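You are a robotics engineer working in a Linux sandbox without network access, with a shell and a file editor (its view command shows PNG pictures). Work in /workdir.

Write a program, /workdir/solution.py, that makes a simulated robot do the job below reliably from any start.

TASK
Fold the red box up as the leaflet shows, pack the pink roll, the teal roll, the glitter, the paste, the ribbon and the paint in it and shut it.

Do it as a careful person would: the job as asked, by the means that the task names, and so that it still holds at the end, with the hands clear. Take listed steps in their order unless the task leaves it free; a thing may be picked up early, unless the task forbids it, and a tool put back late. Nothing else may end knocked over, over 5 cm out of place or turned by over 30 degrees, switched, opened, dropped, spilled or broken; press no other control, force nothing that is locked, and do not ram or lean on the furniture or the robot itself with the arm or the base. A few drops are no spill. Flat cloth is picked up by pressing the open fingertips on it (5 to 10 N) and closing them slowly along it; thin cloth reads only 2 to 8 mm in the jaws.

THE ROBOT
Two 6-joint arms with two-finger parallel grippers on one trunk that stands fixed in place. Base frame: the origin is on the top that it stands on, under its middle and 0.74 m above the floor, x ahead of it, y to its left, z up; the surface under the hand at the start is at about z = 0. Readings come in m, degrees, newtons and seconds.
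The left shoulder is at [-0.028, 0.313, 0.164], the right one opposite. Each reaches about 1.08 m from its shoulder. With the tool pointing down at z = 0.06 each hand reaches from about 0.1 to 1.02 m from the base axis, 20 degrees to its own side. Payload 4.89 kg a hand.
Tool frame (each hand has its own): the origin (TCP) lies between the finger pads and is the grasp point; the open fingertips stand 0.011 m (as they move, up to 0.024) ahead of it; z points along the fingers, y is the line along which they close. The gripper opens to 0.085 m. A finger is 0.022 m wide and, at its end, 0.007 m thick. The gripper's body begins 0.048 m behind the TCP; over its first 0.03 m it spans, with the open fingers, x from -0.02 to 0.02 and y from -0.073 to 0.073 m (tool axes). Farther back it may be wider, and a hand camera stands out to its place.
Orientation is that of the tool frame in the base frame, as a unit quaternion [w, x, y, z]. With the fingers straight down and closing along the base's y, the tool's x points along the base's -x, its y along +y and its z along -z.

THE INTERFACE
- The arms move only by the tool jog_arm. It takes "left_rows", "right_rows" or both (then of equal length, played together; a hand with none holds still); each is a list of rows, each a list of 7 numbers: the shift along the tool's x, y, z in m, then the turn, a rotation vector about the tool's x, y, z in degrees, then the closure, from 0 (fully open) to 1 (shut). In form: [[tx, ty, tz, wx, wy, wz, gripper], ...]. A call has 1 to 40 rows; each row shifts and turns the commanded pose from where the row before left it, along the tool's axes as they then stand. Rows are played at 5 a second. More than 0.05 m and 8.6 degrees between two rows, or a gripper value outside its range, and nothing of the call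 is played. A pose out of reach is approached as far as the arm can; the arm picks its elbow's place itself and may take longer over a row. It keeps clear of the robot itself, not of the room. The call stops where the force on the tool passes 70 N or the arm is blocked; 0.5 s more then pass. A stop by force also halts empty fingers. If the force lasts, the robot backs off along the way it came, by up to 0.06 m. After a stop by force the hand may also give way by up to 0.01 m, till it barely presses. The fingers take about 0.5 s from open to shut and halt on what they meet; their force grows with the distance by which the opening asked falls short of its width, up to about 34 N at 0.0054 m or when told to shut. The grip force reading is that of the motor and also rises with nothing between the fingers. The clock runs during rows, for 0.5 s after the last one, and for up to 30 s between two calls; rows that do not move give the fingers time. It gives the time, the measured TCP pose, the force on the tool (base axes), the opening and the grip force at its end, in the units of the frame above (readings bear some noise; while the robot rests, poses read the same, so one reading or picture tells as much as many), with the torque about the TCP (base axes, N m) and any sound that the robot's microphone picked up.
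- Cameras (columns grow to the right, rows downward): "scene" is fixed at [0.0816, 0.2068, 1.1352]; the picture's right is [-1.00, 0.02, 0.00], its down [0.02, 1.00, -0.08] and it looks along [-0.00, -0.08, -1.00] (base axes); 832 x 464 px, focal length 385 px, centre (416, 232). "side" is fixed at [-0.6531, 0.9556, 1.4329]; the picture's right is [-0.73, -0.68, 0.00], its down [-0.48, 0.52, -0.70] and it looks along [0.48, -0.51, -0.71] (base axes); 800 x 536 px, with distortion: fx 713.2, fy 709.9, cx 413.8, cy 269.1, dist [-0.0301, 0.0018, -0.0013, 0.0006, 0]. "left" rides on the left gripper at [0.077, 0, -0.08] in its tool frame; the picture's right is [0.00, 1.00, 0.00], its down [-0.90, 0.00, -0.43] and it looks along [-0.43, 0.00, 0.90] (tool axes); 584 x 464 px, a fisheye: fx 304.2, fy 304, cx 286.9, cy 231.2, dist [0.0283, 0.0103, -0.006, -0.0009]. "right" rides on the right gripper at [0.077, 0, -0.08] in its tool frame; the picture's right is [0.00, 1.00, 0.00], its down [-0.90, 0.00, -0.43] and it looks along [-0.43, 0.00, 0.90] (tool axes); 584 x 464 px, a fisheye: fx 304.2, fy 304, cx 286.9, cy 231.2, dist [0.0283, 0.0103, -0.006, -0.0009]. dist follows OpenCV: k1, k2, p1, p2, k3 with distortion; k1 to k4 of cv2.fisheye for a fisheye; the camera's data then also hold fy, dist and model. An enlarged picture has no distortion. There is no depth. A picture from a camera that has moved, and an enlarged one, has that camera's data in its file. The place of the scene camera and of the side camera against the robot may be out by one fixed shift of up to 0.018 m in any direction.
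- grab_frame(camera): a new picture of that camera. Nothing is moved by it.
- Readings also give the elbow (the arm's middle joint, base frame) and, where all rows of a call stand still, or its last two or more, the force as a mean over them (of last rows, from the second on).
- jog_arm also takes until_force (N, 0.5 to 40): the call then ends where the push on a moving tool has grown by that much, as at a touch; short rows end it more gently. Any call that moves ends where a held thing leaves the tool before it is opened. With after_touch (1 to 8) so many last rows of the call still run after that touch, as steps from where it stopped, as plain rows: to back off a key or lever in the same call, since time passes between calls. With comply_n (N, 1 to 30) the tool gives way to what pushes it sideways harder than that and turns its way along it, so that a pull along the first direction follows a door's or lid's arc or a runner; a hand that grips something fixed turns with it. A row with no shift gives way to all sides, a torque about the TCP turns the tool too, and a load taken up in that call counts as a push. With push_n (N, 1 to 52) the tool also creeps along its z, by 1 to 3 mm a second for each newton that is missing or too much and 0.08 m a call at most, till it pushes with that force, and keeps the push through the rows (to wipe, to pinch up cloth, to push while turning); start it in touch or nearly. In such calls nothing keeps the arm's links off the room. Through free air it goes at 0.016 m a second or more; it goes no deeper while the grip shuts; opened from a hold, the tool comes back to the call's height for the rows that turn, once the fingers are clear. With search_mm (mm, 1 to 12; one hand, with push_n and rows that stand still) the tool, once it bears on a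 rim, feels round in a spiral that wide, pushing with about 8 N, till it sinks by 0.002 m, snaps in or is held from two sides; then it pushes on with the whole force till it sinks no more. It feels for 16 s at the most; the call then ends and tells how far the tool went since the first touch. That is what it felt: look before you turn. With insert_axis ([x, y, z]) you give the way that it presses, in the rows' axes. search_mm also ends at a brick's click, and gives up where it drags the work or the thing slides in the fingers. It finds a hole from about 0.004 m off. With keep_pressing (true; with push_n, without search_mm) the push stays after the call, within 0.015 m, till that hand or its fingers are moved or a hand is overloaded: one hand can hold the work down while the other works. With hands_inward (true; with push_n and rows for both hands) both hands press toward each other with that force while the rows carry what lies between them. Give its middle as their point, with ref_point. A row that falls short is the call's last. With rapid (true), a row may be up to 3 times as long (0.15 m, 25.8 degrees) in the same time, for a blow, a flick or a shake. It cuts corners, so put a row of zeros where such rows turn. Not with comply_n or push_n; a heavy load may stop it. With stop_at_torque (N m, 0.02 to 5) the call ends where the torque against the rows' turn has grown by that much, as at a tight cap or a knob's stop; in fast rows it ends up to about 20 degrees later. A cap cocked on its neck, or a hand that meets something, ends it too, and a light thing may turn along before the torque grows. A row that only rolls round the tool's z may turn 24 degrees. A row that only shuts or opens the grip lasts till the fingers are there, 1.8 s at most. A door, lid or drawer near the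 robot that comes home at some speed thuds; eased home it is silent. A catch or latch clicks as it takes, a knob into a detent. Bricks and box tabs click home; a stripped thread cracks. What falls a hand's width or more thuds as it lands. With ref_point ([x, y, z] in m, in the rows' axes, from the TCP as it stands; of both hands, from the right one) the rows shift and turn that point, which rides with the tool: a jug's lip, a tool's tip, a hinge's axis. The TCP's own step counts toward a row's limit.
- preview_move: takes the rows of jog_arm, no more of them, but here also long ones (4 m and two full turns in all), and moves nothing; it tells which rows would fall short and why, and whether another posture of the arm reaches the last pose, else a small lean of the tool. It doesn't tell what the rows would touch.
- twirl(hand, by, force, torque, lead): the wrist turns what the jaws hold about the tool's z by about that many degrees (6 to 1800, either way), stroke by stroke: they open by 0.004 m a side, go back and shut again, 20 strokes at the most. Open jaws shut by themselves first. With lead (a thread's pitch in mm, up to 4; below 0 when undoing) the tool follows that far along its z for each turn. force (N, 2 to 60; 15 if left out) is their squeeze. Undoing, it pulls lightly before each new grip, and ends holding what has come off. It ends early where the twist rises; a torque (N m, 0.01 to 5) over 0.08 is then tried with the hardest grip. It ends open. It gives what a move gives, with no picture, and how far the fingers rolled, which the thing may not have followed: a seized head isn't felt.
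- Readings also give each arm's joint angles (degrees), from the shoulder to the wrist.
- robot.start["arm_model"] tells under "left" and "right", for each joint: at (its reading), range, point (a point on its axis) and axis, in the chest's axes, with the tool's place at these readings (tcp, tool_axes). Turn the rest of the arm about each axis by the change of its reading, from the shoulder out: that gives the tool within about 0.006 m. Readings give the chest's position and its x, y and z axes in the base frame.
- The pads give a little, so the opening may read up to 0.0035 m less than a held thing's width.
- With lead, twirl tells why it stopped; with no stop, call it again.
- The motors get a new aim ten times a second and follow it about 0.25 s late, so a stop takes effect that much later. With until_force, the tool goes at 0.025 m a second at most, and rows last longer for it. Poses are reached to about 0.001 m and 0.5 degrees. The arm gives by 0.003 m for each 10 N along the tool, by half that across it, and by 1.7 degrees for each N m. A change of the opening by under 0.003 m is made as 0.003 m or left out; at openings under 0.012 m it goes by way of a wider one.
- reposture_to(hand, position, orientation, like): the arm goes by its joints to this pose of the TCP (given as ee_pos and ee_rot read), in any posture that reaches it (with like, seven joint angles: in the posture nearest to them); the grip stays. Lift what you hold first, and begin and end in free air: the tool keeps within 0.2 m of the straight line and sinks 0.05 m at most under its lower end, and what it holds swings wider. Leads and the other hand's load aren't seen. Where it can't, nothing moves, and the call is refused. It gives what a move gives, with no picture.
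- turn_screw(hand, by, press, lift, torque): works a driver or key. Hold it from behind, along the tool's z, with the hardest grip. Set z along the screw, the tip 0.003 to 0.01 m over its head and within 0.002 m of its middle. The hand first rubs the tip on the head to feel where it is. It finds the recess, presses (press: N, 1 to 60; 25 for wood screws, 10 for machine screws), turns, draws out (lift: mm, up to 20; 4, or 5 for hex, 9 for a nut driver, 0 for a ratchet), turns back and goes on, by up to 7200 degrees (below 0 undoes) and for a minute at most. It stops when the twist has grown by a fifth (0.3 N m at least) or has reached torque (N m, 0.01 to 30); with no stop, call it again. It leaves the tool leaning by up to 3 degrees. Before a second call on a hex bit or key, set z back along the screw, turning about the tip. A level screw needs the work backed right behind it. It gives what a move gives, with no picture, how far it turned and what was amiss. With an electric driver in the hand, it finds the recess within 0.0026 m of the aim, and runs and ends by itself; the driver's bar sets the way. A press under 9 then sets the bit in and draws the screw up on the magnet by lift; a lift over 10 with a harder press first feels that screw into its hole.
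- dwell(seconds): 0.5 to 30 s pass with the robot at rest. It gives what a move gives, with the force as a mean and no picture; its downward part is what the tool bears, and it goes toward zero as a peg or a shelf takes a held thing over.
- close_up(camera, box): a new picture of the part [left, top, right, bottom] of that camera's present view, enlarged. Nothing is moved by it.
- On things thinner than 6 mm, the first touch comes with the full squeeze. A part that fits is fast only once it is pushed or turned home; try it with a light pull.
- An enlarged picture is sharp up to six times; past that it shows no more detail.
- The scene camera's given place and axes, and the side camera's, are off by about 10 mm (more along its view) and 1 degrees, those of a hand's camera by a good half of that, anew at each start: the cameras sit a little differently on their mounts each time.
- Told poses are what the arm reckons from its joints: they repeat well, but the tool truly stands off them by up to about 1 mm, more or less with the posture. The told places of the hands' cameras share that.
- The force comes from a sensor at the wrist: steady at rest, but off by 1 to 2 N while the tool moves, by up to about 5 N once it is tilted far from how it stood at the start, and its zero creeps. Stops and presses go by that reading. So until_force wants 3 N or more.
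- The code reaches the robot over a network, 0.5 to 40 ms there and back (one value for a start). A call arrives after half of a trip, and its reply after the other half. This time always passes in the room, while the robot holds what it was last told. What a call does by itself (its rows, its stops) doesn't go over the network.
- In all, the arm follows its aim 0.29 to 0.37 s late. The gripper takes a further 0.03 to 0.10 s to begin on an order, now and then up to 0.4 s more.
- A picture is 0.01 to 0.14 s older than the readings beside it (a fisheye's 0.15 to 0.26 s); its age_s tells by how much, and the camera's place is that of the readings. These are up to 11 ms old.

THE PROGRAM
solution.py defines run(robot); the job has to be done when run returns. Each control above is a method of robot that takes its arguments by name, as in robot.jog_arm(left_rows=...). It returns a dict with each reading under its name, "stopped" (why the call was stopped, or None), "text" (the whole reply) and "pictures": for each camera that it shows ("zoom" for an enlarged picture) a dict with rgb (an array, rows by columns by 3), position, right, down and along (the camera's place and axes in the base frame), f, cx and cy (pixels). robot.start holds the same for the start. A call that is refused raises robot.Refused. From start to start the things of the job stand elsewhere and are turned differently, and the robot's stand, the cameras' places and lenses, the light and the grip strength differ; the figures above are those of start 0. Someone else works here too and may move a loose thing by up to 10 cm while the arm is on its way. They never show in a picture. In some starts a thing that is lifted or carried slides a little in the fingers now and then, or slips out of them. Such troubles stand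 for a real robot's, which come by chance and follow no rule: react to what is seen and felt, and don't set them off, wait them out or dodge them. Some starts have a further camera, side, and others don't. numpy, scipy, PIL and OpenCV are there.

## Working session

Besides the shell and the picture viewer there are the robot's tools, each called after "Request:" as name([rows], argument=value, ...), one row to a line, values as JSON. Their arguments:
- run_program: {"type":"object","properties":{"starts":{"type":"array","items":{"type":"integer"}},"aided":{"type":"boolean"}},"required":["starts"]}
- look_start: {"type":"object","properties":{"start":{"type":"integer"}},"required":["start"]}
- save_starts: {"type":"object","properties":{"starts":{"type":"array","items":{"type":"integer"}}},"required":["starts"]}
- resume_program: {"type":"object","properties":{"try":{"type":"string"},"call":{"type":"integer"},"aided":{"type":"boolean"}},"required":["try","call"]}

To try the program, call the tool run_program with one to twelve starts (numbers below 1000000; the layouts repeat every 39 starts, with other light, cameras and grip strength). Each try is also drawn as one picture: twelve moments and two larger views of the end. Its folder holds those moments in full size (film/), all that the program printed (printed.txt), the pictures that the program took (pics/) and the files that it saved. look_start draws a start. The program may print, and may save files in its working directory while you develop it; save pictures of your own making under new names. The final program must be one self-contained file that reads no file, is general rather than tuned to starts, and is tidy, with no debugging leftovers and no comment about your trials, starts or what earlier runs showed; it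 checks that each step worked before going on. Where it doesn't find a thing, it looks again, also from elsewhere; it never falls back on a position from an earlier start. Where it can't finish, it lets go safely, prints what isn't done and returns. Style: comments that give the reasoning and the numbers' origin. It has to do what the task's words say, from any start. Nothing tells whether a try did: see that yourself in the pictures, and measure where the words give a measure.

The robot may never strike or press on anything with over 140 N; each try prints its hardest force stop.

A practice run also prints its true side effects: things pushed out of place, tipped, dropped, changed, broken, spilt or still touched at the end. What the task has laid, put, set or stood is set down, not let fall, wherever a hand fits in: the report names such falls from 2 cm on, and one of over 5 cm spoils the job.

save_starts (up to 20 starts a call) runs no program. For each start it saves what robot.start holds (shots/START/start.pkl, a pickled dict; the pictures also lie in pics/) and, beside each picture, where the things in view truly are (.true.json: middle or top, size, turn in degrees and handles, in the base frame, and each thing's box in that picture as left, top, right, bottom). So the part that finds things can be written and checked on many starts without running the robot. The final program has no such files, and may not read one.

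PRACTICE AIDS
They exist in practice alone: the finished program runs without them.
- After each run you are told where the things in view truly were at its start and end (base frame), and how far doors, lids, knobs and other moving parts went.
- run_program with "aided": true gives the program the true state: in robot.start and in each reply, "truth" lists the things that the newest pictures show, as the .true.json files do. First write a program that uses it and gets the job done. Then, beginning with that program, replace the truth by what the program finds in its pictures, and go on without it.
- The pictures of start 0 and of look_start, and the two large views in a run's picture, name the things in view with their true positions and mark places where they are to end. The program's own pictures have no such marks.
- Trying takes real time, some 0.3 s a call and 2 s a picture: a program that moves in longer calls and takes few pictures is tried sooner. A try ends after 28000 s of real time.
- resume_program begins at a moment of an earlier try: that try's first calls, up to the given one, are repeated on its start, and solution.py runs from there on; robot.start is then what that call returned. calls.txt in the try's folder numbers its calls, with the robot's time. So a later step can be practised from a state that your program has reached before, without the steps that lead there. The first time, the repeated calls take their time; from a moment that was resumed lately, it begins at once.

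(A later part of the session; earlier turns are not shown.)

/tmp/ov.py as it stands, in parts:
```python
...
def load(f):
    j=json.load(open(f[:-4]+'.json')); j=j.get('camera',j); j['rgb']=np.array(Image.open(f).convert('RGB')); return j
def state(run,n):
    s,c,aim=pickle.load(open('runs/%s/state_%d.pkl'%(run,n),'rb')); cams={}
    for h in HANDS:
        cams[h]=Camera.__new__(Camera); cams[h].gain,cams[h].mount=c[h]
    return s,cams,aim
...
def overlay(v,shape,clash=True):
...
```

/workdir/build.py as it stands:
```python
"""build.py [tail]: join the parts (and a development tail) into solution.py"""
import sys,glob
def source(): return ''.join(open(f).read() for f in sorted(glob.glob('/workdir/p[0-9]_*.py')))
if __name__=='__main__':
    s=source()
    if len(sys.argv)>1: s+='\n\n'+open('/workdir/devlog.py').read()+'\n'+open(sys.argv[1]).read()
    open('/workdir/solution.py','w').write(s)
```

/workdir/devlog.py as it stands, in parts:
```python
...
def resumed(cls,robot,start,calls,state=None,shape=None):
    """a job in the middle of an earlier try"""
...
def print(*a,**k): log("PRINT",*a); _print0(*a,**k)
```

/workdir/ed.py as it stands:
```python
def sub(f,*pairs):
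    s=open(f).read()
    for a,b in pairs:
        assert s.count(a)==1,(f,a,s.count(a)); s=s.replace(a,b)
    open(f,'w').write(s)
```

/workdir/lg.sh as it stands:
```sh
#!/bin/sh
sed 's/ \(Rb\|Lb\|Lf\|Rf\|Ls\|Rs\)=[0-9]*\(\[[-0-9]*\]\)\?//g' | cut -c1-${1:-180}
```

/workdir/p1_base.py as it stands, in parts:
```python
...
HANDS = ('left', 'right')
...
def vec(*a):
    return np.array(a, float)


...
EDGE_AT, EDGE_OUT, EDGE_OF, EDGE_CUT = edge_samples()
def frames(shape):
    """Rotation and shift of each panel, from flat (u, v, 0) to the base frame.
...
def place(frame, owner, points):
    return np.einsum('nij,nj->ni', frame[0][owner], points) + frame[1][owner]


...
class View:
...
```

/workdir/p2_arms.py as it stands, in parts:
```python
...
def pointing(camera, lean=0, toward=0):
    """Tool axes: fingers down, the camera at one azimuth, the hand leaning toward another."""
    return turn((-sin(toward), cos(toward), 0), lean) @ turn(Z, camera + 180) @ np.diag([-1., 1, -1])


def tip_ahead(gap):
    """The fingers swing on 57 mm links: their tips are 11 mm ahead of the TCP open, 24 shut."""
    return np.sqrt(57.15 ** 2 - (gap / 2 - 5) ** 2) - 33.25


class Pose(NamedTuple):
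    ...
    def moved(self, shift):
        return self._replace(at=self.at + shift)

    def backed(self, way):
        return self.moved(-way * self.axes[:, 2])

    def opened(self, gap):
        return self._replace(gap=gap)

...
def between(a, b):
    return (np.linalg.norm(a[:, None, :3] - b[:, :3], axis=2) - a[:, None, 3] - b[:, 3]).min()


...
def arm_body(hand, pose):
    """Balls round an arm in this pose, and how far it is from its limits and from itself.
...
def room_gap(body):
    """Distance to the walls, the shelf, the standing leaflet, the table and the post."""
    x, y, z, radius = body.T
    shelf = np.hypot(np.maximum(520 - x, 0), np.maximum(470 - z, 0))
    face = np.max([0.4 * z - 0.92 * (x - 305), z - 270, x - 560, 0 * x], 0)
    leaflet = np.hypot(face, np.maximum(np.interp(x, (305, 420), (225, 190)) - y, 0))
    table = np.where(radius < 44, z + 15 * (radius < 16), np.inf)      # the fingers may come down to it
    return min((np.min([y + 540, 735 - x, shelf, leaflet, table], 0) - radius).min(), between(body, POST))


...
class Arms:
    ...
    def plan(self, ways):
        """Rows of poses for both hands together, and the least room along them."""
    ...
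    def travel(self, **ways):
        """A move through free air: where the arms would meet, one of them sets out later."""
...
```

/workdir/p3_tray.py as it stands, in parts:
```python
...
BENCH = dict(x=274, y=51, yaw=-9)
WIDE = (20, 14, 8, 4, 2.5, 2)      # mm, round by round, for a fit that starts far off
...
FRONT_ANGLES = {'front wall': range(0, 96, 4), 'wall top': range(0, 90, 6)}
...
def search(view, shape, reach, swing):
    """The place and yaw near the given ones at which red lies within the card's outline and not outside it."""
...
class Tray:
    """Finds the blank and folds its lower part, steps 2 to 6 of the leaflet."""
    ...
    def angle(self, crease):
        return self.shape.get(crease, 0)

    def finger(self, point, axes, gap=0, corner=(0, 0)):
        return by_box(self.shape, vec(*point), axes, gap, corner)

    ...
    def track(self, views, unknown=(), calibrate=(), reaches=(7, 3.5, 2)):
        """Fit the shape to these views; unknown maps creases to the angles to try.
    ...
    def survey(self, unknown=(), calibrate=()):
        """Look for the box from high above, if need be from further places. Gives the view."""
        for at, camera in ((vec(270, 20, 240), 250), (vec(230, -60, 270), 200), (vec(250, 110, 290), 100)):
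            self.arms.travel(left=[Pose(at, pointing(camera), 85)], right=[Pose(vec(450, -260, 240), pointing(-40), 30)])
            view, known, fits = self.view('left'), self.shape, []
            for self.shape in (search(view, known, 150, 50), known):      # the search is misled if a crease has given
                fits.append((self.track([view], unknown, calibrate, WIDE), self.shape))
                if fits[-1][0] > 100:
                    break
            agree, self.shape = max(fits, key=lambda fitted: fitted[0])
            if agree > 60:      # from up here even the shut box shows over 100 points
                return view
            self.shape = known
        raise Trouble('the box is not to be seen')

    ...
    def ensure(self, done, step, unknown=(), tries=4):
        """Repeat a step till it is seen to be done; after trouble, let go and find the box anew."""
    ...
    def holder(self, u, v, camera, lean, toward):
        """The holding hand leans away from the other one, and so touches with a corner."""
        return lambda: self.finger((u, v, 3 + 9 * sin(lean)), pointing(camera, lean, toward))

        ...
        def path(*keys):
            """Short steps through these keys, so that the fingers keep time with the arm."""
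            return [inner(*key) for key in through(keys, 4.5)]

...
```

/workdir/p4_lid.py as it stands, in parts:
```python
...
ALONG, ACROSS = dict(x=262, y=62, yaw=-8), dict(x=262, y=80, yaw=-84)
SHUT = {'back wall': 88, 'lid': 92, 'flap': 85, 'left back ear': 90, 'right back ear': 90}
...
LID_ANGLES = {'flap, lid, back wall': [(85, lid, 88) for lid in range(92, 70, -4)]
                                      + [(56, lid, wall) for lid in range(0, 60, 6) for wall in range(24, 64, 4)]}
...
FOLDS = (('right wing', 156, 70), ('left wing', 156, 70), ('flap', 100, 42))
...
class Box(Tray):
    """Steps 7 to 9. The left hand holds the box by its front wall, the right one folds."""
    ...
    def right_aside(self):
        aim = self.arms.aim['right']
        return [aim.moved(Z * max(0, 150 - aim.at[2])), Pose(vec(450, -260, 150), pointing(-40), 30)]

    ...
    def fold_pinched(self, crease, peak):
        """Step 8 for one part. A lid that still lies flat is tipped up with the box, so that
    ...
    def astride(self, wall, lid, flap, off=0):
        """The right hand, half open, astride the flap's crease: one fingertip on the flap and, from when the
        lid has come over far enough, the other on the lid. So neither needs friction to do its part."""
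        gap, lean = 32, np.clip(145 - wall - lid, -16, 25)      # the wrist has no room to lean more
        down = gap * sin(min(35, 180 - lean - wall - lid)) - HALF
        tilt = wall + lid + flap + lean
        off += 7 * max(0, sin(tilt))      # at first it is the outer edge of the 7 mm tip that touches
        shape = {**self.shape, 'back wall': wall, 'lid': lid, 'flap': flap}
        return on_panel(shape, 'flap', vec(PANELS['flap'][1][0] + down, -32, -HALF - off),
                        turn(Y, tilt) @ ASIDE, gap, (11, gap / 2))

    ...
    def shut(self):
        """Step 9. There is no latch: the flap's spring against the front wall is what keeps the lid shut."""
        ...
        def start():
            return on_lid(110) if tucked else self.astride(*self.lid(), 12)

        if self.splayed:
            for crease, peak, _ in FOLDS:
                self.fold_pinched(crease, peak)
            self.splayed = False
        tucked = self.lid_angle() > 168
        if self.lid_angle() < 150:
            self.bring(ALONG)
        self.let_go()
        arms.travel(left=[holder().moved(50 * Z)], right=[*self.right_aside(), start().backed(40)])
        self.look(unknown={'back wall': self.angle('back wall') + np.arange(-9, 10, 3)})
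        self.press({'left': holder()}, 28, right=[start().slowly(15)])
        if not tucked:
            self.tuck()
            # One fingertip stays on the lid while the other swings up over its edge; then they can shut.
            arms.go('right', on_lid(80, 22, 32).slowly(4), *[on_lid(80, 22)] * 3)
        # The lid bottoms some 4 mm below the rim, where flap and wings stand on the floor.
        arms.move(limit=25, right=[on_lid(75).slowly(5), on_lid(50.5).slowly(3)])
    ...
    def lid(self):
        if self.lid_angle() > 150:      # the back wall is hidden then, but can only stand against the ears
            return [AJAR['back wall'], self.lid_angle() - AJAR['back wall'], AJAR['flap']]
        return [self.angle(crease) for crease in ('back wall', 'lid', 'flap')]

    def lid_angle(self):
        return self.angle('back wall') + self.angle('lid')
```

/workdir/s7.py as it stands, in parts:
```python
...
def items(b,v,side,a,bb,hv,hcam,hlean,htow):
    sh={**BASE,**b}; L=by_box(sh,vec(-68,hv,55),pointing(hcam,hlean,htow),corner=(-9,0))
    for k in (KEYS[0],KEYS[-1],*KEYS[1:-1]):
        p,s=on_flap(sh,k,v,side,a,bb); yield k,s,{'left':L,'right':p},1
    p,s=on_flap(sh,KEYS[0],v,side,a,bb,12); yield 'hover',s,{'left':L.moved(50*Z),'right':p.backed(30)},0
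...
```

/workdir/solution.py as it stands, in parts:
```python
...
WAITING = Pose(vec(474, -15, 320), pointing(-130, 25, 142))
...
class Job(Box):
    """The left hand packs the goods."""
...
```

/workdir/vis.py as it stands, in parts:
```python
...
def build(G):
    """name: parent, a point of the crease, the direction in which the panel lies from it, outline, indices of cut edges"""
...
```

```bash
cd /workdir; cat > /tmp/d.py <<'E'
"""dry run of lid steps with the present parts; prints distance to shelf, far wall and guard"""
import sys,os; sys.path.insert(0,'/workdir'); os.chdir('/workdir')
import build,pickle
exec(build.source())
S0=pickle.load(open('shots/1/start.pkl','rb'))
class Fake:
    def __init__(s): s.start=dict(S0,text='',stopped=None)
def parts(row):
    out={'shelf':1e9,'wallF':1e9}
    for h,p in row.items():
        b,sp=arm_body(h,p); x,y,z,r=b.T
        out['shelf']=min(out['shelf'],(np.hypot(np.maximum(520-x,0),np.maximum(470-z,0))-r).min()); out['wallF']=min(out['wallF'],(735-x-r).min())
    return out
def move(self,rest=0,limit=None,**ways):
    rows,room=self.plan(ways); f=sys._getframe(1)
    while f.f_code.co_name in('go','press','begin','let_up','travel','steer','lead'): f=f.f_back
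    if rows:
        P=[parts(r) for r in rows]
        w={k:round(min(p[k] for p in P)) for k in P[0]}
        if min(*w.values(),room)<LIM: print('  %-14s %d rows %2d guard %3d'%(f.f_code.co_name,f.f_lineno,len(rows),room),w)
        self.aim=dict(rows[-1])
LIM=30
Arms.move=move; Arms.wait=lambda s,t:None
Arms.measured=lambda s,h: s.aim[h].opened((9.3 if h=='left' else 3) if s.aim[h].gap==0 else s.aim[h].gap) if hasattr(s,'aim') else Pose(vec(300,0,300),pointing(0))
Arms.force=lambda s,h: vec(0,0,0)
def press(self,touching,force,**others): self.arms.move(2,**others,**{h:[p] for h,p in touching.items()})
Tray.press=press
Box.holding=lambda s: s.arms.aim['left'].gap==0 and s.arms.aim['left'].at[2]<40
B=[40]
def look(self,hands=HANDS,unknown=(),**k):
    if 'back wall' in unknown and self.angle('back wall')>20 and self.lid_angle()<150 and B[0]: self.shape['back wall']=B[0]
Tray.look=look
s,c,aim=pickle.load(open('runs/060_start55/state_306.pkl','rb'))
def job(**k):
    j=Job(Fake()); j.shape={**s,**k}; return j
if __name__=='__main__':
    j=job(**BENCH,**{'back wall':0,'lid':0,'flap':0,'left wing':0,'right wing':0})
    j.arms.aim={'left':j.finger((-67.5,5,106),pointing(90)),'right':j.finger((35,25,106),pointing(0,22,0))}
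    for cr,peak,_ in FOLDS: print(cr); j.fold_pinched(cr,peak)
    for x,y,b,L in((262,62,35,0),(270,59,44,5),(262,62,44,16),(270,62,52,30),(258,55,52,50),(262,62,95,66),(262,62,95,80)):
        print('shut',x,y,b,L); B[0]=0
        j=job(x=x,y=y,yaw=-8,**{'back wall':b,'lid':L,'flap':56,'left wing':84,'right wing':84})
        j.arms.aim={'left':Pose(vec(x,y,140)-77*pointing(172)[:,0],pointing(172),70),'right':WAITING}
        j.shut()
E
python3 /tmp/d.py
```

```text
right wingTraceback (most recent call last):
  File "/tmp/d.py", line 39, in <module>
    for cr,peak,_ in FOLDS: print(cr); j.fold_pinched(cr,peak)
                                       ~~~~~~~~~~~~~~^^^^^^^^^
  File "<string>", line 985, in fold_pinched
  File "<string>", line 1018, in bring
  File "<string>", line 975, in carry
  File "<string>", line 952, in take
Trouble: the front wall is not in the fingers
```

```bash
cd /workdir; sed -i 's/at\[2\]<40/at[2]<60/' /tmp/d.py; python3 /tmp/d.py
```

```text
right wing
  fold_pinched   993 rows 21 guard  21 {'shelf': 31, 'wallF': 70}
  fold_pinched   1004 rows 20 guard  17 {'shelf': 30, 'wallF': 142}
left wing
  fold_pinched   993 rows 22 guard  27 {'shelf': 27, 'wallF': 46}
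flap
  fold_pinched   1008 rows  6 guard  13 {'shelf': 14, 'wallF': 213}
shut 262 62 35 0
  shut           1078 rows 28 guard  19 {'shelf': 19, 'wallF': 80}
  tuck           1043 rows 24 guard  24 {'shelf': 24, 'wallF': 104}
  shut           1090 rows  5 guard  23 {'shelf': 158, 'wallF': 359}
shut 270 59 44 5
  shut           1078 rows 28 guard   3 {'shelf': 3, 'wallF': 104}
  shut           1080 rows  3 guard  14 {'shelf': 14, 'wallF': 108}
  tuck           1043 rows 21 guard  21 {'shelf': 21, 'wallF': 128}
  shut           1090 rows  5 guard  26 {'shelf': 150, 'wallF': 351}
shut 262 62 44 16
  shut           1078 rows 28 guard  -1 {'shelf': -3, 'wallF': 138}
  shut           1080 rows  3 guard   8 {'shelf': 9, 'wallF': 142}
  tuck           1043 rows 21 guard  25 {'shelf': 25, 'wallF': 161}
  shut           1090 rows  5 guard  23 {'shelf': 158, 'wallF': 359}
shut 270 62 52 30
  shut           1078 rows 28 guard -13 {'shelf': -14, 'wallF': 193}
  shut           1080 rows  3 guard  -3 {'shelf': -3, 'wallF': 197}
  shut           1090 rows  5 guard  27 {'shelf': 150, 'wallF': 351}
shut 258 55 52 50
  shut           1090 rows  5 guard  20 {'shelf': 161, 'wallF': 363}
shut 262 62 95 66
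  shut           1078 rows 26 guard   8 {'shelf': 45, 'wallF': 204}
  shut           1090 rows  5 guard  23 {'shelf': 158, 'wallF': 359}
shut 262 62 95 80
  shut           1078 rows 26 guard  12 {'shelf': 45, 'wallF': 204}
  shut           1080 rows  3 guard  25 {'shelf': 254, 'wallF': 434}
  shut           1090 rows  5 guard  23 {'shelf': 158, 'wallF': 359}
```

```bash
cd /workdir; python3 - <<'E'
from ed import sub
sub('p4_lid.py',("np.clip(145 - wall - lid, -16, 25)      # the wrist has no room to lean more","np.clip(145 - wall - lid, -16, 34)      # so the wrist passes under the shelf and off the wall"),
("right=[*self.right_aside(), start().backed(40)])","right=[*self.right_aside(), start().backed(12).moved(20 * X)])"))
E
python3 /tmp/d.py
```

```text
right wing
  fold_pinched   993 rows 21 guard  21 {'shelf': 31, 'wallF': 70}
  fold_pinched   1004 rows 20 guard  17 {'shelf': 30, 'wallF': 142}
left wing
  fold_pinched   993 rows 22 guard  27 {'shelf': 27, 'wallF': 46}
flap
  fold_pinched   1008 rows  6 guard  13 {'shelf': 14, 'wallF': 213}
shut 262 62 35 0
  shut           1078 rows 29 guard  23 {'shelf': 24, 'wallF': 35}
  shut           1090 rows  5 guard  23 {'shelf': 158, 'wallF': 359}
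shut 270 59 44 5
  shut           1078 rows 29 guard   8 {'shelf': 9, 'wallF': 59}
  shut           1080 rows  2 guard  24 {'shelf': 17, 'wallF': 72}
  tuck           1043 rows 21 guard  30 {'shelf': 29, 'wallF': 96}
  shut           1090 rows  5 guard  26 {'shelf': 150, 'wallF': 351}
shut 262 62 44 16
  shut           1078 rows 29 guard   8 {'shelf': 9, 'wallF': 93}
  shut           1080 rows  2 guard  26 {'shelf': 18, 'wallF': 105}
  shut           1090 rows  5 guard  23 {'shelf': 158, 'wallF': 359}
shut 270 62 52 30
  shut           1078 rows 29 guard   6 {'shelf': 7, 'wallF': 148}
  shut           1080 rows  2 guard  31 {'shelf': 21, 'wallF': 161}
  shut           1090 rows  5 guard  27 {'shelf': 150, 'wallF': 351}
shut 258 55 52 50
  shut           1078 rows 29 guard  28 {'shelf': 28, 'wallF': 204}
  shut           1090 rows  5 guard  20 {'shelf': 161, 'wallF': 363}
shut 262 62 95 66
  shut           1078 rows 26 guard  21 {'shelf': 45, 'wallF': 204}
  shut           1090 rows  5 guard  23 {'shelf': 158, 'wallF': 359}
shut 262 62 95 80
  shut           1090 rows  5 guard  23 {'shelf': 158, 'wallF': 359}
```

```bash
cd /workdir; cat > /tmp/d2.py <<'E'
import sys; sys.path.insert(0,'/tmp')
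from d import *
def cardpts(shape):
    fr=frames(shape); P=[place(fr,EDGE_OF,EDGE_AT)]
    for k in (10,25): P.append(place(fr,EDGE_OF,EDGE_AT-k*EDGE_OUT))
    P=np.vstack(P); return np.c_[P,0*P[:,0]+1.5]
def fing(p):
    return np.array([[*p.at+p.axes@vec(dx,side*(p.gap/2+out),tip_ahead(p.gap)-b),r] for side in(1,-1) for dx in(-7,7) for out,b,r in((4,4,4),(5,15,5),(8,35,9),(18,60,15))])
for name,way in (('old',lambda s:[s.backed(40)]),('12,20X',lambda s:[s.backed(12).moved(20*X)]),('25X',lambda s:[s.moved(25*X)]),('side',lambda s:[s.moved(vec(25,-90,-20)),s.moved(20*X)]),('25X-10Z',lambda s:[s.moved(25*X-10*Z)])):
  print(name,end=': ')
  for x,y,b,L in((262,62,30,-3),(262,62,35,0),(270,59,44,5),(262,62,44,16),(270,62,52,30),(258,55,52,50)):
    j=job(x=x,y=y,yaw=-8,**{'back wall':b,'lid':L,'flap':56,'left wing':88,'right wing':88})
    j.arms.aim={'left':Pose(vec(x,y,140)-77*pointing(172)[:,0],pointing(172),70),'right':WAITING}
    rows,room=j.arms.plan(dict(right=[*j.right_aside(),*way(j.astride(*j.lid(),12))]))
    C=cardpts(j.shape); P=[parts(r) for r in rows]
    print('sh%d w%d card%d |'%(min(p['shelf'] for p in P),min(p['wallF'] for p in P),min(between(fing(r['right']),C) for r in rows)),end=' ')
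  print()
E
python3 /tmp/d2.py
```

```text
old: sh22 w28 card26 | sh13 w42 card30 | sh-3 w67 card37 | sh-5 w100 card42 | sh-5 w156 card44 | sh22 w203 card42 | 
12,20X: sh31 w20 card25 | sh23 w34 card29 | sh8 w59 card34 | sh8 w92 card36 | sh6 w148 card33 | sh28 w203 card30 | 
25X: sh33 w20 card22 | sh28 w34 card27 | sh15 w59 card30 | sh16 w92 card32 | sh11 w148 card28 | sh31 w203 card23 | 
side: sh37 w20 card32 | sh30 w34 card33 | sh16 w59 card33 | sh17 w92 card32 | sh20 w148 card26 | sh39 w203 card18 | 
25X-10Z: sh35 w20 card23 | sh32 w34 card26 | sh22 w59 card28 | sh21 w92 card29 | sh17 w148 card23 | sh35 w203 card15 | 
```

```bash
cd /workdir; python3 - <<'E'
from ed import sub
sub('p4_lid.py',("-16, 34)","-16, 32)"),
("""        arms.travel(left=[holder().moved(50 * Z)], right=[*self.right_aside(), start().backed(12).moved(20 * X)])
""","""        # An open lid is met from behind, because from above the wrist would be at the shelf.
        near = start().moved(20 * X - 10 * Z) if self.lid_angle() < 100 else start().backed(40)
        arms.travel(left=[holder().moved(50 * Z)], right=[*self.right_aside(), near])
"""))
sub('p2_arms.py',("shelf = np.hypot(np.maximum(520 - x, 0), np.maximum(470 - z, 0))","shelf = np.hypot(np.maximum(512 - x, 0), np.maximum(462 - z, 0))"))
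sub('p3_tray.py',("""                fits.append((self.track([view], unknown, calibrate, WIDE), self.shape))
""","""                for _ in range(1 + bool(unknown)):      # creases can be judged well only once the place is right
                    agree = self.track([view], unknown, calibrate, WIDE)
                fits.append((agree, self.shape))
"""),("if fits[-1][0] > 100:","if agree > 100:"))
E
python3 /tmp/d.py; cat /tmp/ov.py
```

```text
right wing
  fold_pinched   995 rows 21 guard  21 {'shelf': 31, 'wallF': 70}
  fold_pinched   1006 rows 20 guard  17 {'shelf': 30, 'wallF': 142}
  fold_pinched   1008 rows  9 guard  20 {'shelf': 31, 'wallF': 163}
left wing
  fold_pinched   995 rows 22 guard  16 {'shelf': 27, 'wallF': 46}
flap
  fold_pinched   1010 rows  6 guard   2 {'shelf': 14, 'wallF': 213}
shut 262 62 35 0
  shut           1082 rows 28 guard  22 {'shelf': 32, 'wallF': 47}
  shut           1084 rows  2 guard  28 {'shelf': 39, 'wallF': 57}
  tuck           1045 rows 24 guard  23 {'shelf': 33, 'wallF': 79}
  shut           1094 rows  5 guard  23 {'shelf': 158, 'wallF': 359}
shut 270 59 44 5
  shut           1082 rows 28 guard  14 {'shelf': 25, 'wallF': 71}
  shut           1084 rows  2 guard  15 {'shelf': 26, 'wallF': 81}
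  tuck           1045 rows 21 guard  21 {'shelf': 30, 'wallF': 102}
  shut           1094 rows  5 guard  26 {'shelf': 150, 'wallF': 351}
shut 262 62 44 16
  shut           1082 rows 28 guard  11 {'shelf': 21, 'wallF': 105}
  shut           1084 rows  2 guard  17 {'shelf': 28, 'wallF': 115}
  tuck           1045 rows 21 guard  24 {'shelf': 34, 'wallF': 135}
  shut           1094 rows  5 guard  23 {'shelf': 158, 'wallF': 359}
shut 270 62 52 30
  shut           1082 rows 28 guard   7 {'shelf': 17, 'wallF': 160}
  shut           1084 rows  2 guard  18 {'shelf': 27, 'wallF': 170}
  tuck           1045 rows 19 guard  27 {'shelf': 37, 'wallF': 188}
  shut           1094 rows  5 guard  27 {'shelf': 150, 'wallF': 351}
shut 258 55 52 50
  shut           1082 rows 28 guard  14 {'shelf': 26, 'wallF': 204}
  shut           1084 rows  3 guard  28 {'shelf': 40, 'wallF': 235}
  shut           1094 rows  5 guard  20 {'shelf': 161, 'wallF': 363}
shut 262 62 95 66
  shut           1082 rows 26 guard   8 {'shelf': 45, 'wallF': 204}
  shut           1094 rows  5 guard  23 {'shelf': 158, 'wallF': 359}
shut 262 62 95 80
  shut           1082 rows 26 guard  12 {'shelf': 45, 'wallF': 204}
  shut           1084 rows  3 guard  25 {'shelf': 254, 'wallF': 434}
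  shut           1094 rows  5 guard  23 {'shelf': 158, 'wallF': 359}
import sys,os,time; sys.path.insert(0,'/workdir'); os.chdir('/workdir')
import build,pickle,glob,json
from PIL import Image
exec(build.source())
def load(f):
    j=json.load(open(f[:-4]+'.json')); j=j.get('camera',j); j['rgb']=np.array(Image.open(f).convert('RGB')); return j
def state(run,n):
    s,c,aim=pickle.load(open('runs/%s/state_%d.pkl'%(run,n),'rb')); cams={}
    for h in HANDS:
        cams[h]=Camera.__new__(Camera); cams[h].gain,cams[h].mount=c[h]
    return s,cams,aim
def viewof(run,n,hand,cams): return View(load('runs/%s/pics/%03d_%s.png'%(run,n,hand)),cams[hand])
def overlay(v,shape,clash=True):
    im=np.ascontiguousarray(v.lens['rgb'][...,::-1]).copy(); im=cv2.resize(im,None,fx=1.5,fy=1.5)
    fr=frames(shape)
    for p in v.project(place(fr,EDGE_OF,EDGE_AT)): cv2.circle(im,(int(p[0]*1.5),int(p[1]*1.5)),1,(0,255,0),-1)
    if clash:
        eye=v.eye(); points=np.vstack([place(fr,EDGE_OF,EDGE_AT+side*EDGE_OUT) for side in (-7,7)]); points=points[v.inside(v.project(points))]
        red,light=(v.sample(i,v.project(points)) for i in (v.red,v.light))
        card=np.isfinite(first_hit(fr,eye,points,-1,-3))&(light>90); bare=np.isinf(first_hit(fr,eye,points,-1,4))&(light>90)
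        for m,c in (((red<0.15*light)&card&(light>200),(255,0,0)),((red>0.35*light)&bare,(0,255,255))):
            for p in v.project(points[m]): cv2.circle(im,(int(p[0]*1.5),int(p[1]*1.5)),3,c,-1)
    return im
def picno(run,call):
    """file of the picture taken in that call (as counted in calls.txt)"""
    grabs=[int(l.split()[0]) for l in open('runs/%s/calls.txt'%run) if 'grab_frame' in l]
    files=sorted(glob.glob('runs/%s/pics/*.png'%run)); files=[f for f in files if not os.path.basename(f).startswith('000')]
    assert len(files)==len(grabs),(len(files),len(grabs))
    return files[min(range(len(grabs)),key=lambda i:abs(grabs[i]-call))]
def cams_of(run):
    n=max(int(f.split('_')[-1][:-4]) for f in glob.glob('runs/%s/state_*.pkl'%run)); return state(run,n)[1]
def nextpic(run,t):
    """the picture taken at that robot time"""
    grabs=[float(l.split()[1]) for l in open('runs/%s/calls.txt'%run) if 'grab_frame' in l]
    files=sorted(glob.glob('runs/%s/pics/*.png'%run)); files=[f for f in files if not os.path.basename(f).startswith('000')]
    return files[min(range(len(grabs)),key=lambda i:abs(grabs[i]-t))]
```

```bash
cd /workdir; cat > /tmp/s1.py <<'E'
import sys; sys.path.insert(0,'/tmp')
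from ov import *
run='060_start55'
print(sorted(os.listdir('runs/%s/pics'%run))[:14])
s,cams,aim=state('054_start55',255)
files=sorted(glob.glob('runs/%s/pics/*left.png'%run))
f=[f for f in files if abs(json.load(open(f[:-4]+'.json')).get('camera',json.load(open(f[:-4]+'.json')))['position'][2]-0.32)<0.003]
print(f)
v=View(load(f[0]),cams['left'])
j=Job.__new__(Job); j.locked=True
for known in (s,{**s,'back wall':85,'lid':55,'flap':85},{**s,**SHUT}):
  for j.shape in (search(v,known,150,50),known):
    print('start',round(j.shape['x']),round(j.shape['y']),round(j.shape['yaw']),end=' ')
    for _ in range(2):
        t=time.time(); a=j.track([v],LID_ANGLES,(),WIDE); print('->',a,[round(j.shape[k]) for k in('x','y','yaw','back wall','lid','flap')],'%.1fs'%(time.time()-t),end=' ')
    print()
cv2.imwrite('/tmp/o.png',overlay(v,state(run,262)[0]))
E
python3 /tmp/s1.py
```

```text
['301_scene.json', '301_scene.png', '307_left.json', '307_left.png', '308_left.json', '308_left.png', '309_right.json', '309_right.png', '310_scene.json', '310_scene.png', '312_left.json', '312_left.png', '316_left.json', '316_left.png']
['runs/060_start55/pics/307_left.png', 'runs/060_start55/pics/308_left.png', 'runs/060_start55/pics/316_left.png']
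start 271 76 -9 -> 162 [270, 58, -10, 89, 89, 85] 3.0s -> 158 [270, 58, -10, 45, 19, 54] 3.2s 
start 271 60 -9 -> 158 [270, 58, -10, 44, 19, 54] 2.3s -> 158 [270, 58, -10, 45, 19, 54] 2.4s 
start 435 65 17 -> 0 [435, 65, 17, 85, 55, 85] 2.2s -> 0 [435, 65, 17, 85, 55, 85] 2.1s 
start 271 60 -9 -> 158 [270, 58, -10, 44, 19, 54] 2.3s -> 158 [270, 58, -10, 45, 19, 54] 2.3s 
start 430 81 29 -> 0 [430, 81, 29, 88, 92, 85] 2.3s -> 0 [430, 81, 29, 88, 92, 85] 2.2s 
start 271 60 -9 -> 155 [270, 58, -10, 44, 19, 54] 2.2s -> 156 [270, 58, -10, 44, 19, 54] 2.3s 
```

```bash
cd /workdir; cat > t6.py <<'E'
def run(robot):
    j=resumed(Job,robot,55,310,'060_start55/state_306.pkl',ALONG); a=j.arms; j.locked=j.calibrated=True
    j.ensure(lambda:j.closed,j.shut,LID_ANGLES); print('closed',j.closed)
E
python3 build.py t6.py; sed -n '/self.rolled, self.shape/,/^        arms.go(.left., \*path/p' p3_tray.py | head -3; grep -n "roll_front\|raise_front\|LOOK" runs/054_start52/log.txt | sed -n '1,200p' | grep -n -i "front" | ./lg.sh 170 | head -40; sed -n 105,125p runs/054_start52/calls.txt
```

```text
        self.rolled, self.shape['inner wall'], idle = not self.rolled, 60, arms.force('left')
        if self.rolled:
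            arms.go('left', inner(-150, 120), inner(-150, 72).slowly(25), inner(-105, 80).slowly(10),
17:77:#92 179s raise_front:832 l(-191.4 30.8 110.5) F(0.2 -0.8 0.4) w0.0 | r(34.3 24.3 110.5) F(0.3 0.3 0.5) w0.0  
18:78:  #94 LOOK raise_front:832 ok 171 0.02 277.5 49.4 -7.6 [278 49 -8]
19:80:#96 183s raise_front:832 l(-191.3 31.3 5.5) F(0.2 -0.4 1.0) w0.0 | r(34.0 24.4 7.1) F(0.4 -1.3 31.1) w0.0  
20:84:#100 194s raise_front:837 l(-172.5 30.9 37.2) F(-7.1 -0.1 3.6) w0.0 | r(35.7 24.8 7.2) F(4.0 -1.0 29.6) w0.0  
21:85:#101 196s raise_front:838 l(-191.1 31.2 60.3) F(-0.3 -0.2 0.4) w0.0 | r(35.7 24.9 7.2) F(4.6 -1.1 29.8) w0.0  
22:86:  #102 LOOK raise_front:839 gauge T=16[2] I=0[16]
23:87:#103 198s raise_front:840 l(-190.9 30.8 8.9) F(-0.3 -0.4 0.7) w0.0 | r(35.7 24.9 7.2) F(4.4 -0.4 29.4) w0.0  
24:89:#105 205s raise_front:842 l(-72.6 30.4 76.5) F(-2.1 1.2 2.7) w0.0 | r(35.7 24.9 7.2) F(4.3 -0.6 30.1) w0.0  
25:90:#106 207s raise_front:843 l(-72.6 30.4 76.5) F(-1.7 1.0 2.7) w0.0 | r(35.6 24.9 7.2) F(4.3 -0.5 29.7) w0.0  
26:91:#107 210s raise_front:844 l(-151.1 31.3 120.0) F(-0.1 -0.7 0.2) w0.0 | r(35.6 24.9 7.2) F(3.9 -0.8 29.9) w0.0  
27:92:  #108 LOOK raise_front:845 gauge F=49 T=16[4] I=0[18]
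28:93:#109 219s roll_front:867 l(-37.7 12.6 62.8) F(-12.6 2.2 27.0) w0.0 | r(35.5 25.0 7.2) F(3.9 -0.5 29.6) w0.0  
29:94:#110 222s roll_front:873 l(-54.6 12.5 62.6) F(-0.3 1.2 3.6) w0.0 | r(35.5 25.0 7.2) F(4.0 -0.5 29.9) w0.0  
30:95:#111 231s roll_front:874 l(-59.9 12.2 24.1) F(5.3 1.9 1.2) w28.1 | r(35.3 24.9 7.2) F(0.7 -1.0 29.4) w0.0  
31:96:#112 234s roll_front:878 l(-67.6 12.3 23.3) F(7.1 0.8 -1.8) w9.2 | r(33.7 24.8 7.0) F(-2.8 -0.6 31.2) w0.0  
32:97:#113 239s roll_front:885 l(-69.1 11.7 25.4) F(-0.8 -0.4 0.5) w9.2 | r(-67.3 -56.1 80.1) F(-0.3 1.7 0.6) w0.0  
33:99:#115 243s roll_front:887 l(-69.1 11.9 23.2) F(0.2 0.3 0.5) w9.2 | r(-66.4 -55.4 60.3) F(-4.3 -3.6 29.4) w0.0  
34:100:#116 244s roll_front:889 l(-69.1 12.0 23.2) F(0.2 0.7 0.4) w9.2 | r(-66.2 -55.4 60.1) F(-3.1 -4.7 39.8) w0.0  
35:101:#117 246s roll_front:890 l(-69.2 11.7 69.8) F(-0.4 -0.3 -0.5) w25.1 | r(-65.8 -55.2 59.5) F(-2.0 -4.0 37.8) w0.0  
36:102:#118 248s roll_front:891 l(-69.5 12.0 106.2) F(-0.3 -0.2 0.0) w25.1 | r(-66.9 -56.5 106.8) F(-0.2 1.2 0.3) w0.0  
37:103:  #120 LOOK roll_front:894 ok 264 0.00 280.6 49.8 -7.2 [282 49 -7] F=55[52] T=24[37] I=60[72]
38:104:#121 255s roll_front:862 l(-150.2 11.8 177.1) F(-0.0 -0.7 0.3) w0.0 | r(35.3 24.7 110.5) F(-0.1 -0.6 0.5) w0.0  
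39:105:  #123 LOOK roll_front:862 ok 294 0.02 281.4 49.7 -7.0 [282 49 -7] F=53 T=24[37] I=63[72]
40:107:#125 264s roll_front:867 l(-37.4 11.8 56.0) F(0.8 0.1 5.8) w0.0 | r(35.8 25.5 7.4) F(-4.5 -4.1 25.9) w0.0  
41:108:#126 268s roll_front:873 l(-58.0 12.0 62.3) F(-0.2 -0.3 0.2) w0.0 | r(35.9 25.6 7.4) F(-4.0 -4.2 25.9) w0.0  
42:109:#127 274s roll_front:874 l(-57.9 11.2 35.1) F(2.1 4.0 22.9) w47.3 | r(37.4 25.9 7.1) F(0.5 -1.5 24.9) w0.0  
43:110:#128 277s roll_front:878 l(-60.9 11.0 35.0) F(21.0 0.6 11.5) w47.3 | r(34.7 25.9 7.1) F(-7.9 -1.9 26.6) w0.0  
45:115:#132 294s roll_front:862 l(-151.0 11.7 176.9) F(0.3 -0.2 0.3) w0.0 | r(34.5 23.9 110.1) F(0.2 -0.3 0.2) w0.0  
46:116:  #134 LOOK roll_front:862 ok 284 0.01 284.0 49.6 -6.7 [285 49 -7] F=51 T=24[11] I=58[71]
47:118:#136 304s roll_front:867 l(-37.2 11.4 57.5) F(1.1 1.7 9.3) w0.0 | r(35.5 25.0 7.1) F(-3.9 -4.6 26.3) w0.0  
48:119:#137 307s roll_front:873 l(-58.9 11.4 61.5) F(-0.3 0.3 0.5) w0.0 | r(35.6 25.1 7.1) F(-4.2 -4.4 25.9) w0.0  
49:120:#138 314s roll_front:874 l(-62.1 11.4 24.9) F(0.9 -0.6 2.7) w29.2 | r(36.0 25.7 7.1) F(-3.5 -3.4 26.0) w0.0  
50:121:#139 316s roll_front:878 l(-67.1 12.2 24.0) F(9.9 1.2 -0.6) w9.2 | r(35.5 25.8 7.1) F(-5.1 -2.9 26.0) w0.0  
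51:122:#140 321s roll_front:885 l(-69.9 11.5 25.2) F(0.1 -0.5 0.1) w9.2 | r(-66.6 -56.2 80.0) F(-0.9 1.4 0.8) w0.0  
52:124:#142 325s roll_front:887 l(-69.8 11.4 23.0) F(-1.6 0.4 1.1) w9.7 | r(-64.1 -55.9 57.8) F(3.4 -1.6 22.7) w0.0  
53:125:#143 327s roll_front:889 l(-69.8 11.5 23.0) F(-2.4 1.0 1.1) w9.7 | r(-64.2 -55.7 57.3) F(3.6 -1.4 30.7) w0.0 heard: click, click 
54:126:#144 328s roll_front:890 l(-70.2 11.6 69.9) F(-0.5 0.0 0.0) w24.8 | r(-64.6 -55.5 56.8) F(2.3 -1.4 29.6) w0.0  
55:127:#145 330s roll_front:891 l(-69.2 11.7 106.9) F(-0.9 -0.2 0.0) w24.8 | r(-66.6 -56.7 107.0) F(-0.4 1.6 0.2) w0.0  
56:128:  #147 LOOK roll_front:894 ok 282 0.00 279.4 50.2 -7.2 [281 50 -7] F=91[90] T=81[85] I=99[95]
105 204.7 s jog_arm
106 207.2 s dwell
107 209.7 s jog_arm
108 209.8 s grab_frame
109 219.0 s jog_arm
110 222.4 s jog_arm
111 230.2 s jog_arm
112 231.1 s jog_arm
113 233.8 s jog_arm
114 238.8 s jog_arm
115 240.9 s jog_arm
116 242.7 s jog_arm
117 244.2 s jog_arm
118 245.9 s jog_arm
119 247.9 s jog_arm
120 247.9 s grab_frame
121 247.9 s grab_frame
122 254.7 s jog_arm
123 254.7 s grab_frame
124 254.8 s grab_frame
125 258.0 s jog_arm
```

Request:
resume_program(try="060_start55", call=310, aided=true)

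```text
start 55: the program ran to its end; ended at 764 s after 13 calls; force stops 0; side effects: none; picture: runs/061_start55/film.png
truly, at the start (base frame, m): red box middle [0.154, 0.094, 0.002], turned -83.0 degrees; roll middle [0.071, -0.129, 0.017], turned -103.0 degrees; red box inside top [0.156, 0.094, 0.003], turned -83.0 degrees; roll middle [0.054, -0.203, 0.017], turned -103.0 degrees; glitter middle [0.141, -0.145, 0.018], turned -103.0 degrees; paste middle [0.124, -0.219, 0.018], turned -103.0 degrees; ribbon middle [0.211, -0.162, 0.017], turned -103.0 degrees; paint middle [0.194, -0.236, 0.017], turned -103.0 degrees; crimper leaflet middle [0.634, -0.15, 0.633], turned -90.0 degrees; red box right lid wing middle [0.357, 0.016, 0.002], turned to 0.0 degrees (shut 90.0, open 0.0); red box right back ear middle [0.263, -0.006, 0.002], turned to 0.0 degrees (shut 90.0, open 0.0); board of kit goods middle [0.132, -0.182, 0.004], turned -103.0 degrees; red box lid middle [0.342, 0.116, 0.002], turned to 0.0 degrees (shut 90.0, open 0.0); red box lid flap middle [0.429, 0.126, 0.002], turned to 0.0 degrees (shut 90.0, open 0.0); red box back wall middle [0.25, 0.105, 0.002], turned to -0.0 degrees (shut 90.0, open 0.0); red box right side middle [0.167, -0.018, 0.002], turned to -0.0 degrees (shut 90.0, open 0.0)
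truly, at the end (base frame, m): red box middle [0.264, 0.059, 0.002], turned -98.0 degrees; roll middle [0.273, 0.114, 0.012], turned 159.0 degrees; red box inside top [0.265, 0.059, 0.003], turned -98.0 degrees; roll middle [0.256, 0.006, 0.012], turned -52.0 degrees; glitter middle [0.234, 0.095, 0.013], turned -96.0 degrees; paste middle [0.227, 0.038, 0.013], turned -96.0 degrees; ribbon middle [0.311, 0.087, 0.012], turned -95.0 degrees; paint middle [0.309, 0.026, 0.012], turned -100.0 degrees; red box right lid wing middle [0.256, -0.023, 0.031], turned to 88.6 degrees (shut 90.0, open 0.0); red box right side middle [0.251, -0.026, 0.027], turned to 90.9 degrees (shut 90.0, open 0.0); red box right back ear middle [0.323, -0.008, 0.027], turned to 89.5 degrees (shut 90.0, open 0.0); red box wall top middle [0.196, 0.069, 0.053], turned to 79.8 degrees (shut 90.0, open 0.0); red box lid middle [0.271, 0.058, 0.05], turned to 94.5 degrees (shut 90.0, open 0.0); red box back wall middle [0.335, 0.049, 0.027], turned to 87.6 degrees (shut 90.0, open 0.0); red box inner wall middle [0.199, 0.068, 0.029], turned to 100.5 degrees (shut 90.0, open 0.0); red box lid flap middle [0.203, 0.068, 0.026], turned to 83.7 degrees (shut 90.0, open 0.0)
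truly, parts that move: red box right lid wing turns from 90 (shut) to 0 (open) degrees: 0 at the start, 0 to 150.7 on the way, 88.6 at the end; red box right back ear turns from 90 (shut) to 0 (open) degrees: 0 at the start, 0 to 89.5 on the way, 89.5 at the end; red box lid turns from 90 (shut) to 0 (open) degrees: 0 at the start, -0.3 to 94.6 on the way, 94.5 at the end; red box lid flap turns from 90 (shut) to 0 (open) degrees: 0 at the start, -26.7 to 98.5 on the way, 83.7 at the end; red box back wall turns from 90 (shut) to 0 (open) degrees: -0 at the start, -0 to 87.6 on the way, 87.6 at the end; red box right side turns from 90 (shut) to 0 (open) degrees: -0 at the start, -0 to 91.1 on the way, 90.9 at the end; red box wall top turns from 90 (shut) to 0 (open) degrees: 77.7 at the start, 74.5 to 79.8 on the way, 79.8 at the end; red box front wall turns from 90 (shut) to 0 (open) degrees: 90.5 at the start, 89.6 to 90.6 on the way, 89.6 at the end
closed True
```

```bash
cd /workdir; cat runs/061_start55/log.txt | ./lg.sh 170; cat > t6.py <<'E'
def run(robot):
    j=resumed(Job,robot,52,121,'054_start52/state_120.pkl'); a=j.arms; j.rolled=j.calibrated=True
    a.aim['left']=a.aim['left'].opened(25)
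    j.ensure(lambda:j.locked,j.roll_front,FRONT_ANGLES,3); print('locked',j.locked)
E
python3 build.py t6.py
```

```text
#311 735s shut:1082 l(-77.3 49.3 103.4) F(-0.5 -0.1 -0.9) w0.0 | r(221.8 -19.0 158.3) F(-0.9 0.9 0.3) w32.9  
  #313 LOOK shut:1083 ok 170 0.02 263.3 59.9 -8.1 [263 60 -8] F=90[90] T=81[74] I=99[104] B=37 Lid=12[14] Fl=50[51] Rw=88[89] Lw=89[90]
#314 738s press:702 l(-76.5 49.4 53.3) F(-4.4 4.8 23.3) w0.0 | r(232.1 -21.5 146.3) F(-0.7 1.3 1.0) w32.9  
#315 744s tuck:1045 l(-76.3 49.2 53.2) F(-3.8 4.2 22.7) w0.0 | r(-22.9 -21.8 130.7) F(-2.0 1.1 3.0) w33.1  
#316 749s tuck:1053 l(-76.0 49.0 53.1) F(-2.6 3.2 22.3) w0.0 | r(-44.2 -22.5 74.0) F(-2.0 1.6 3.2) w32.4  
#317 752s shut:1088 l(-75.9 49.0 53.1) F(-2.2 3.0 22.0) w0.0 | r(-40.8 -21.7 83.7) F(-1.5 1.3 1.0) w0.0  
#318 755s shut:1090 l(-75.9 48.9 53.0) F(-1.7 2.5 21.7) w0.0 | r(-41.6 -21.7 54.9) F(-1.4 1.8 3.1) w0.0  
#319 760s shut:1091 l(-75.9 48.8 53.0) F(-1.4 2.3 21.7) w0.0 | r(-41.6 -21.8 54.9) F(-1.1 1.5 3.2) w0.0  
#320 762s shut:1092 l(-77.7 49.3 107.2) F(-0.7 -0.2 -1.5) w0.0 | r(-41.9 -22.1 108.2) F(-0.8 1.1 0.5) w0.0  
#321 764s shut:1094 l(-30.1 30.0 219.5) F(-0.7 0.1 -0.5) w85.0 | r(39.3 -129.6 149.1) F(-0.9 1.5 0.5) w0.0  
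  #323 LOOK shut:1095 ok 270 0.01 262.7 60.4 -8.5 [264 59 -8] F=90 T=81[80] I=99[100] B=95[88] Lid=88[94] Fl=85[84] Rw=88[89] Lw=89
PRINT closed True
```

Request:
resume_program(try="054_start52", call=121, aided=true)

```text
start 52: the program ran to its end; ended at 282 s after 16 calls; force stops 0; side effects: none; picture: runs/062_start52/film.png
truly, at the start (base frame, m): red box middle [0.173, 0.078, 0.002], turned -106.0 degrees; roll middle [0.056, -0.154, 0.017], turned -82.0 degrees; red box inside top [0.175, 0.077, 0.003], turned -106.0 degrees; roll middle [0.067, -0.229, 0.017], turned -82.0 degrees; glitter middle [0.127, -0.144, 0.018], turned -82.0 degrees; paste middle [0.138, -0.219, 0.018], turned -82.0 degrees; ribbon middle [0.199, -0.134, 0.017], turned -82.0 degrees; paint middle [0.209, -0.209, 0.017], turned -82.0 degrees; red box lid middle [0.355, 0.026, 0.002], turned to 0.0 degrees (shut 90.0, open 0.0); red box lid flap middle [0.44, 0.003, 0.002], turned to 0.0 degrees (shut 90.0, open 0.0); red box right lid wing middle [0.331, -0.072, 0.002], turned to 0.0 degrees (shut 90.0, open 0.0); red box left lid wing middle [0.386, 0.123, 0.002], turned to 0.0 degrees (shut 90.0, open 0.0); red box back wall middle [0.267, 0.051, 0.002], turned to -0.0 degrees (shut 90.0, open 0.0); crimper leaflet middle [0.634, -0.15, 0.633], turned -90.0 degrees; red box right back ear middle [0.236, -0.056, 0.002], turned to 0.0 degrees (shut 90.0, open 0.0); red box left back ear middle [0.297, 0.159, 0.002], turned to 0.0 degrees (shut 90.0, open 0.0)
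truly, at the end (base frame, m): red box middle [0.281, 0.05, 0.002], turned -97.0 degrees; roll middle [0.056, -0.154, 0.017], turned -82.0 degrees; red box inside top [0.283, 0.05, 0.003], turned -97.0 degrees; roll middle [0.067, -0.229, 0.017], turned -82.0 degrees; glitter middle [0.127, -0.144, 0.018], turned -82.0 degrees; paste middle [0.138, -0.219, 0.018], turned -82.0 degrees; ribbon middle [0.199, -0.134, 0.017], turned -82.0 degrees; paint middle [0.209, -0.209, 0.017], turned -82.0 degrees; red box wall top middle [0.213, 0.058, 0.053], turned to 88.4 degrees (shut 90.0, open 0.0); red box inner wall middle [0.217, 0.058, 0.028], turned to 90.8 degrees (shut 90.0, open 0.0); red box front wall middle [0.21, 0.059, 0.027], turned to 89.4 degrees (shut 90.0, open 0.0); red box right side middle [0.27, -0.036, 0.027], turned to 89.2 degrees (shut 90.0, open 0.0); red box left side middle [0.292, 0.136, 0.027], turned to 89.2 degrees (shut 90.0, open 0.0); red box right back ear middle [0.342, -0.016, 0.027], turned to 88.8 degrees (shut 90.0, open 0.0); red box left back ear middle [0.357, 0.099, 0.027], turned to 87.7 degrees (shut 90.0, open 0.0); red box back wall middle [0.378, 0.038, 0.002], turned to -0.0 degrees (shut 90.0, open 0.0)
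truly, parts that move: red box lid turns from 90 (shut) to 0 (open) degrees: 0 at the start, 0 to 0 on the way, 0 at the end; red box lid flap turns from 90 (shut) to 0 (open) degrees: 0 at the start, 0 to 0 on the way, 0 at the end; red box right lid wing turns from 90 (shut) to 0 (open) degrees: 0 at the start, 0 to 0 on the way, 0 at the end; red box left lid wing turns from 90 (shut) to 0 (open) degrees: 0 at the start, 0 to 0 on the way, 0 at the end; red box back wall turns from 90 (shut) to 0 (open) degrees: -0 at the start, -0 to 0.2 on the way, -0 at the end; red box right back ear turns from 90 (shut) to 0 (open) degrees: 0 at the start, 0 to 89 on the way, 88.8 at the end; red box left back ear turns from 90 (shut) to 0 (open) degrees: 0 at the start, 0 to 88.1 on the way, 87.7 at the end; red box wall top turns from 90 (shut) to 0 (open) degrees: 61.4 at the start, 36.9 to 89.7 on the way, 88.4 at the end
locked True
```

```bash
cd /workdir; cat runs/062_start52/log.txt | ./lg.sh 150; python3 build.py t0.py
```

```text
#122 252s roll_front:873 l(-149.9 11.7 176.6) F(-0.5 -0.6 0.1) w0.0 | r(34.6 25.4 111.7) F(0.0 -0.3 0.4) w0.0  
  #124 LOOK roll_front:873 ok 291 0.03 281.4 49.8 -7.0 [282 49 -7] F=53[52] T=24[37] I=63[72]
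#125 256s press:702 l(-149.9 11.9 72.0) F(0.2 -0.1 0.2) w0.0 | r(35.0 25.7 7.3) F(-4.4 -4.9 23.2) w0.0  
#126 258s roll_front:887 l(-89.9 11.9 87.2) F(-0.1 -0.6 0.2) w62.4 | r(35.2 25.8 7.3) F(-4.0 -4.5 23.0) w0.0  
#127 263s roll_front:888 l(-59.9 11.6 26.2) F(1.5 -0.7 4.3) w27.5 | r(35.4 26.1 7.2) F(-3.8 -3.9 22.6) w0.0  
#128 266s roll_front:891 l(-67.5 12.3 24.7) F(4.4 0.0 -4.2) w9.2 | r(35.5 26.6 7.4) F(-2.2 -1.5 23.0) w0.0  
#129 271s roll_front:899 l(-68.3 12.0 26.0) F(-0.4 -0.3 0.0) w9.2 | r(-66.2 -55.6 81.8) F(-1.0 1.3 1.1) w0.0  
#130 273s press:702 l(-68.1 11.8 24.2) F(-1.4 1.7 8.0) w9.2 | r(-65.6 -55.0 60.2) F(-1.0 -2.8 25.8) w0.0  
#131 274s press:709 l(-68.1 11.8 23.4) F(-0.6 1.9 5.6) w9.2 | r(-65.4 -54.8 59.4) F(-1.6 -3.5 31.7) w0.0  
#132 276s roll_front:903 l(-68.0 12.0 23.2) F(0.5 0.8 0.6) w9.2 | r(-65.1 -54.7 58.9) F(-2.3 -4.7 39.4) w0.0  
#133 278s roll_front:903 l(-68.0 12.0 23.2) F(0.1 0.7 0.1) w9.7 | r(-64.7 -54.7 57.7) F(-0.3 -3.7 34.5) w0.0 heard: click, click 
#134 280s roll_front:904 l(-68.2 11.8 70.8) F(-0.4 -0.7 -0.2) w25.7 | r(-64.6 -54.5 57.6) F(-0.1 -3.5 34.2) w0.0  
#135 282s roll_front:905 l(-68.5 12.0 107.3) F(-0.7 -0.4 0.1) w25.7 | r(-66.9 -54.8 108.8) F(-0.2 0.7 0.3) w0.0  
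  #137 LOOK roll_front:908 ok 296 0.00 279.9 50.3 -7.3 [281 50 -7] F=90[89] T=81[88] I=99[91]
PRINT locked True
```

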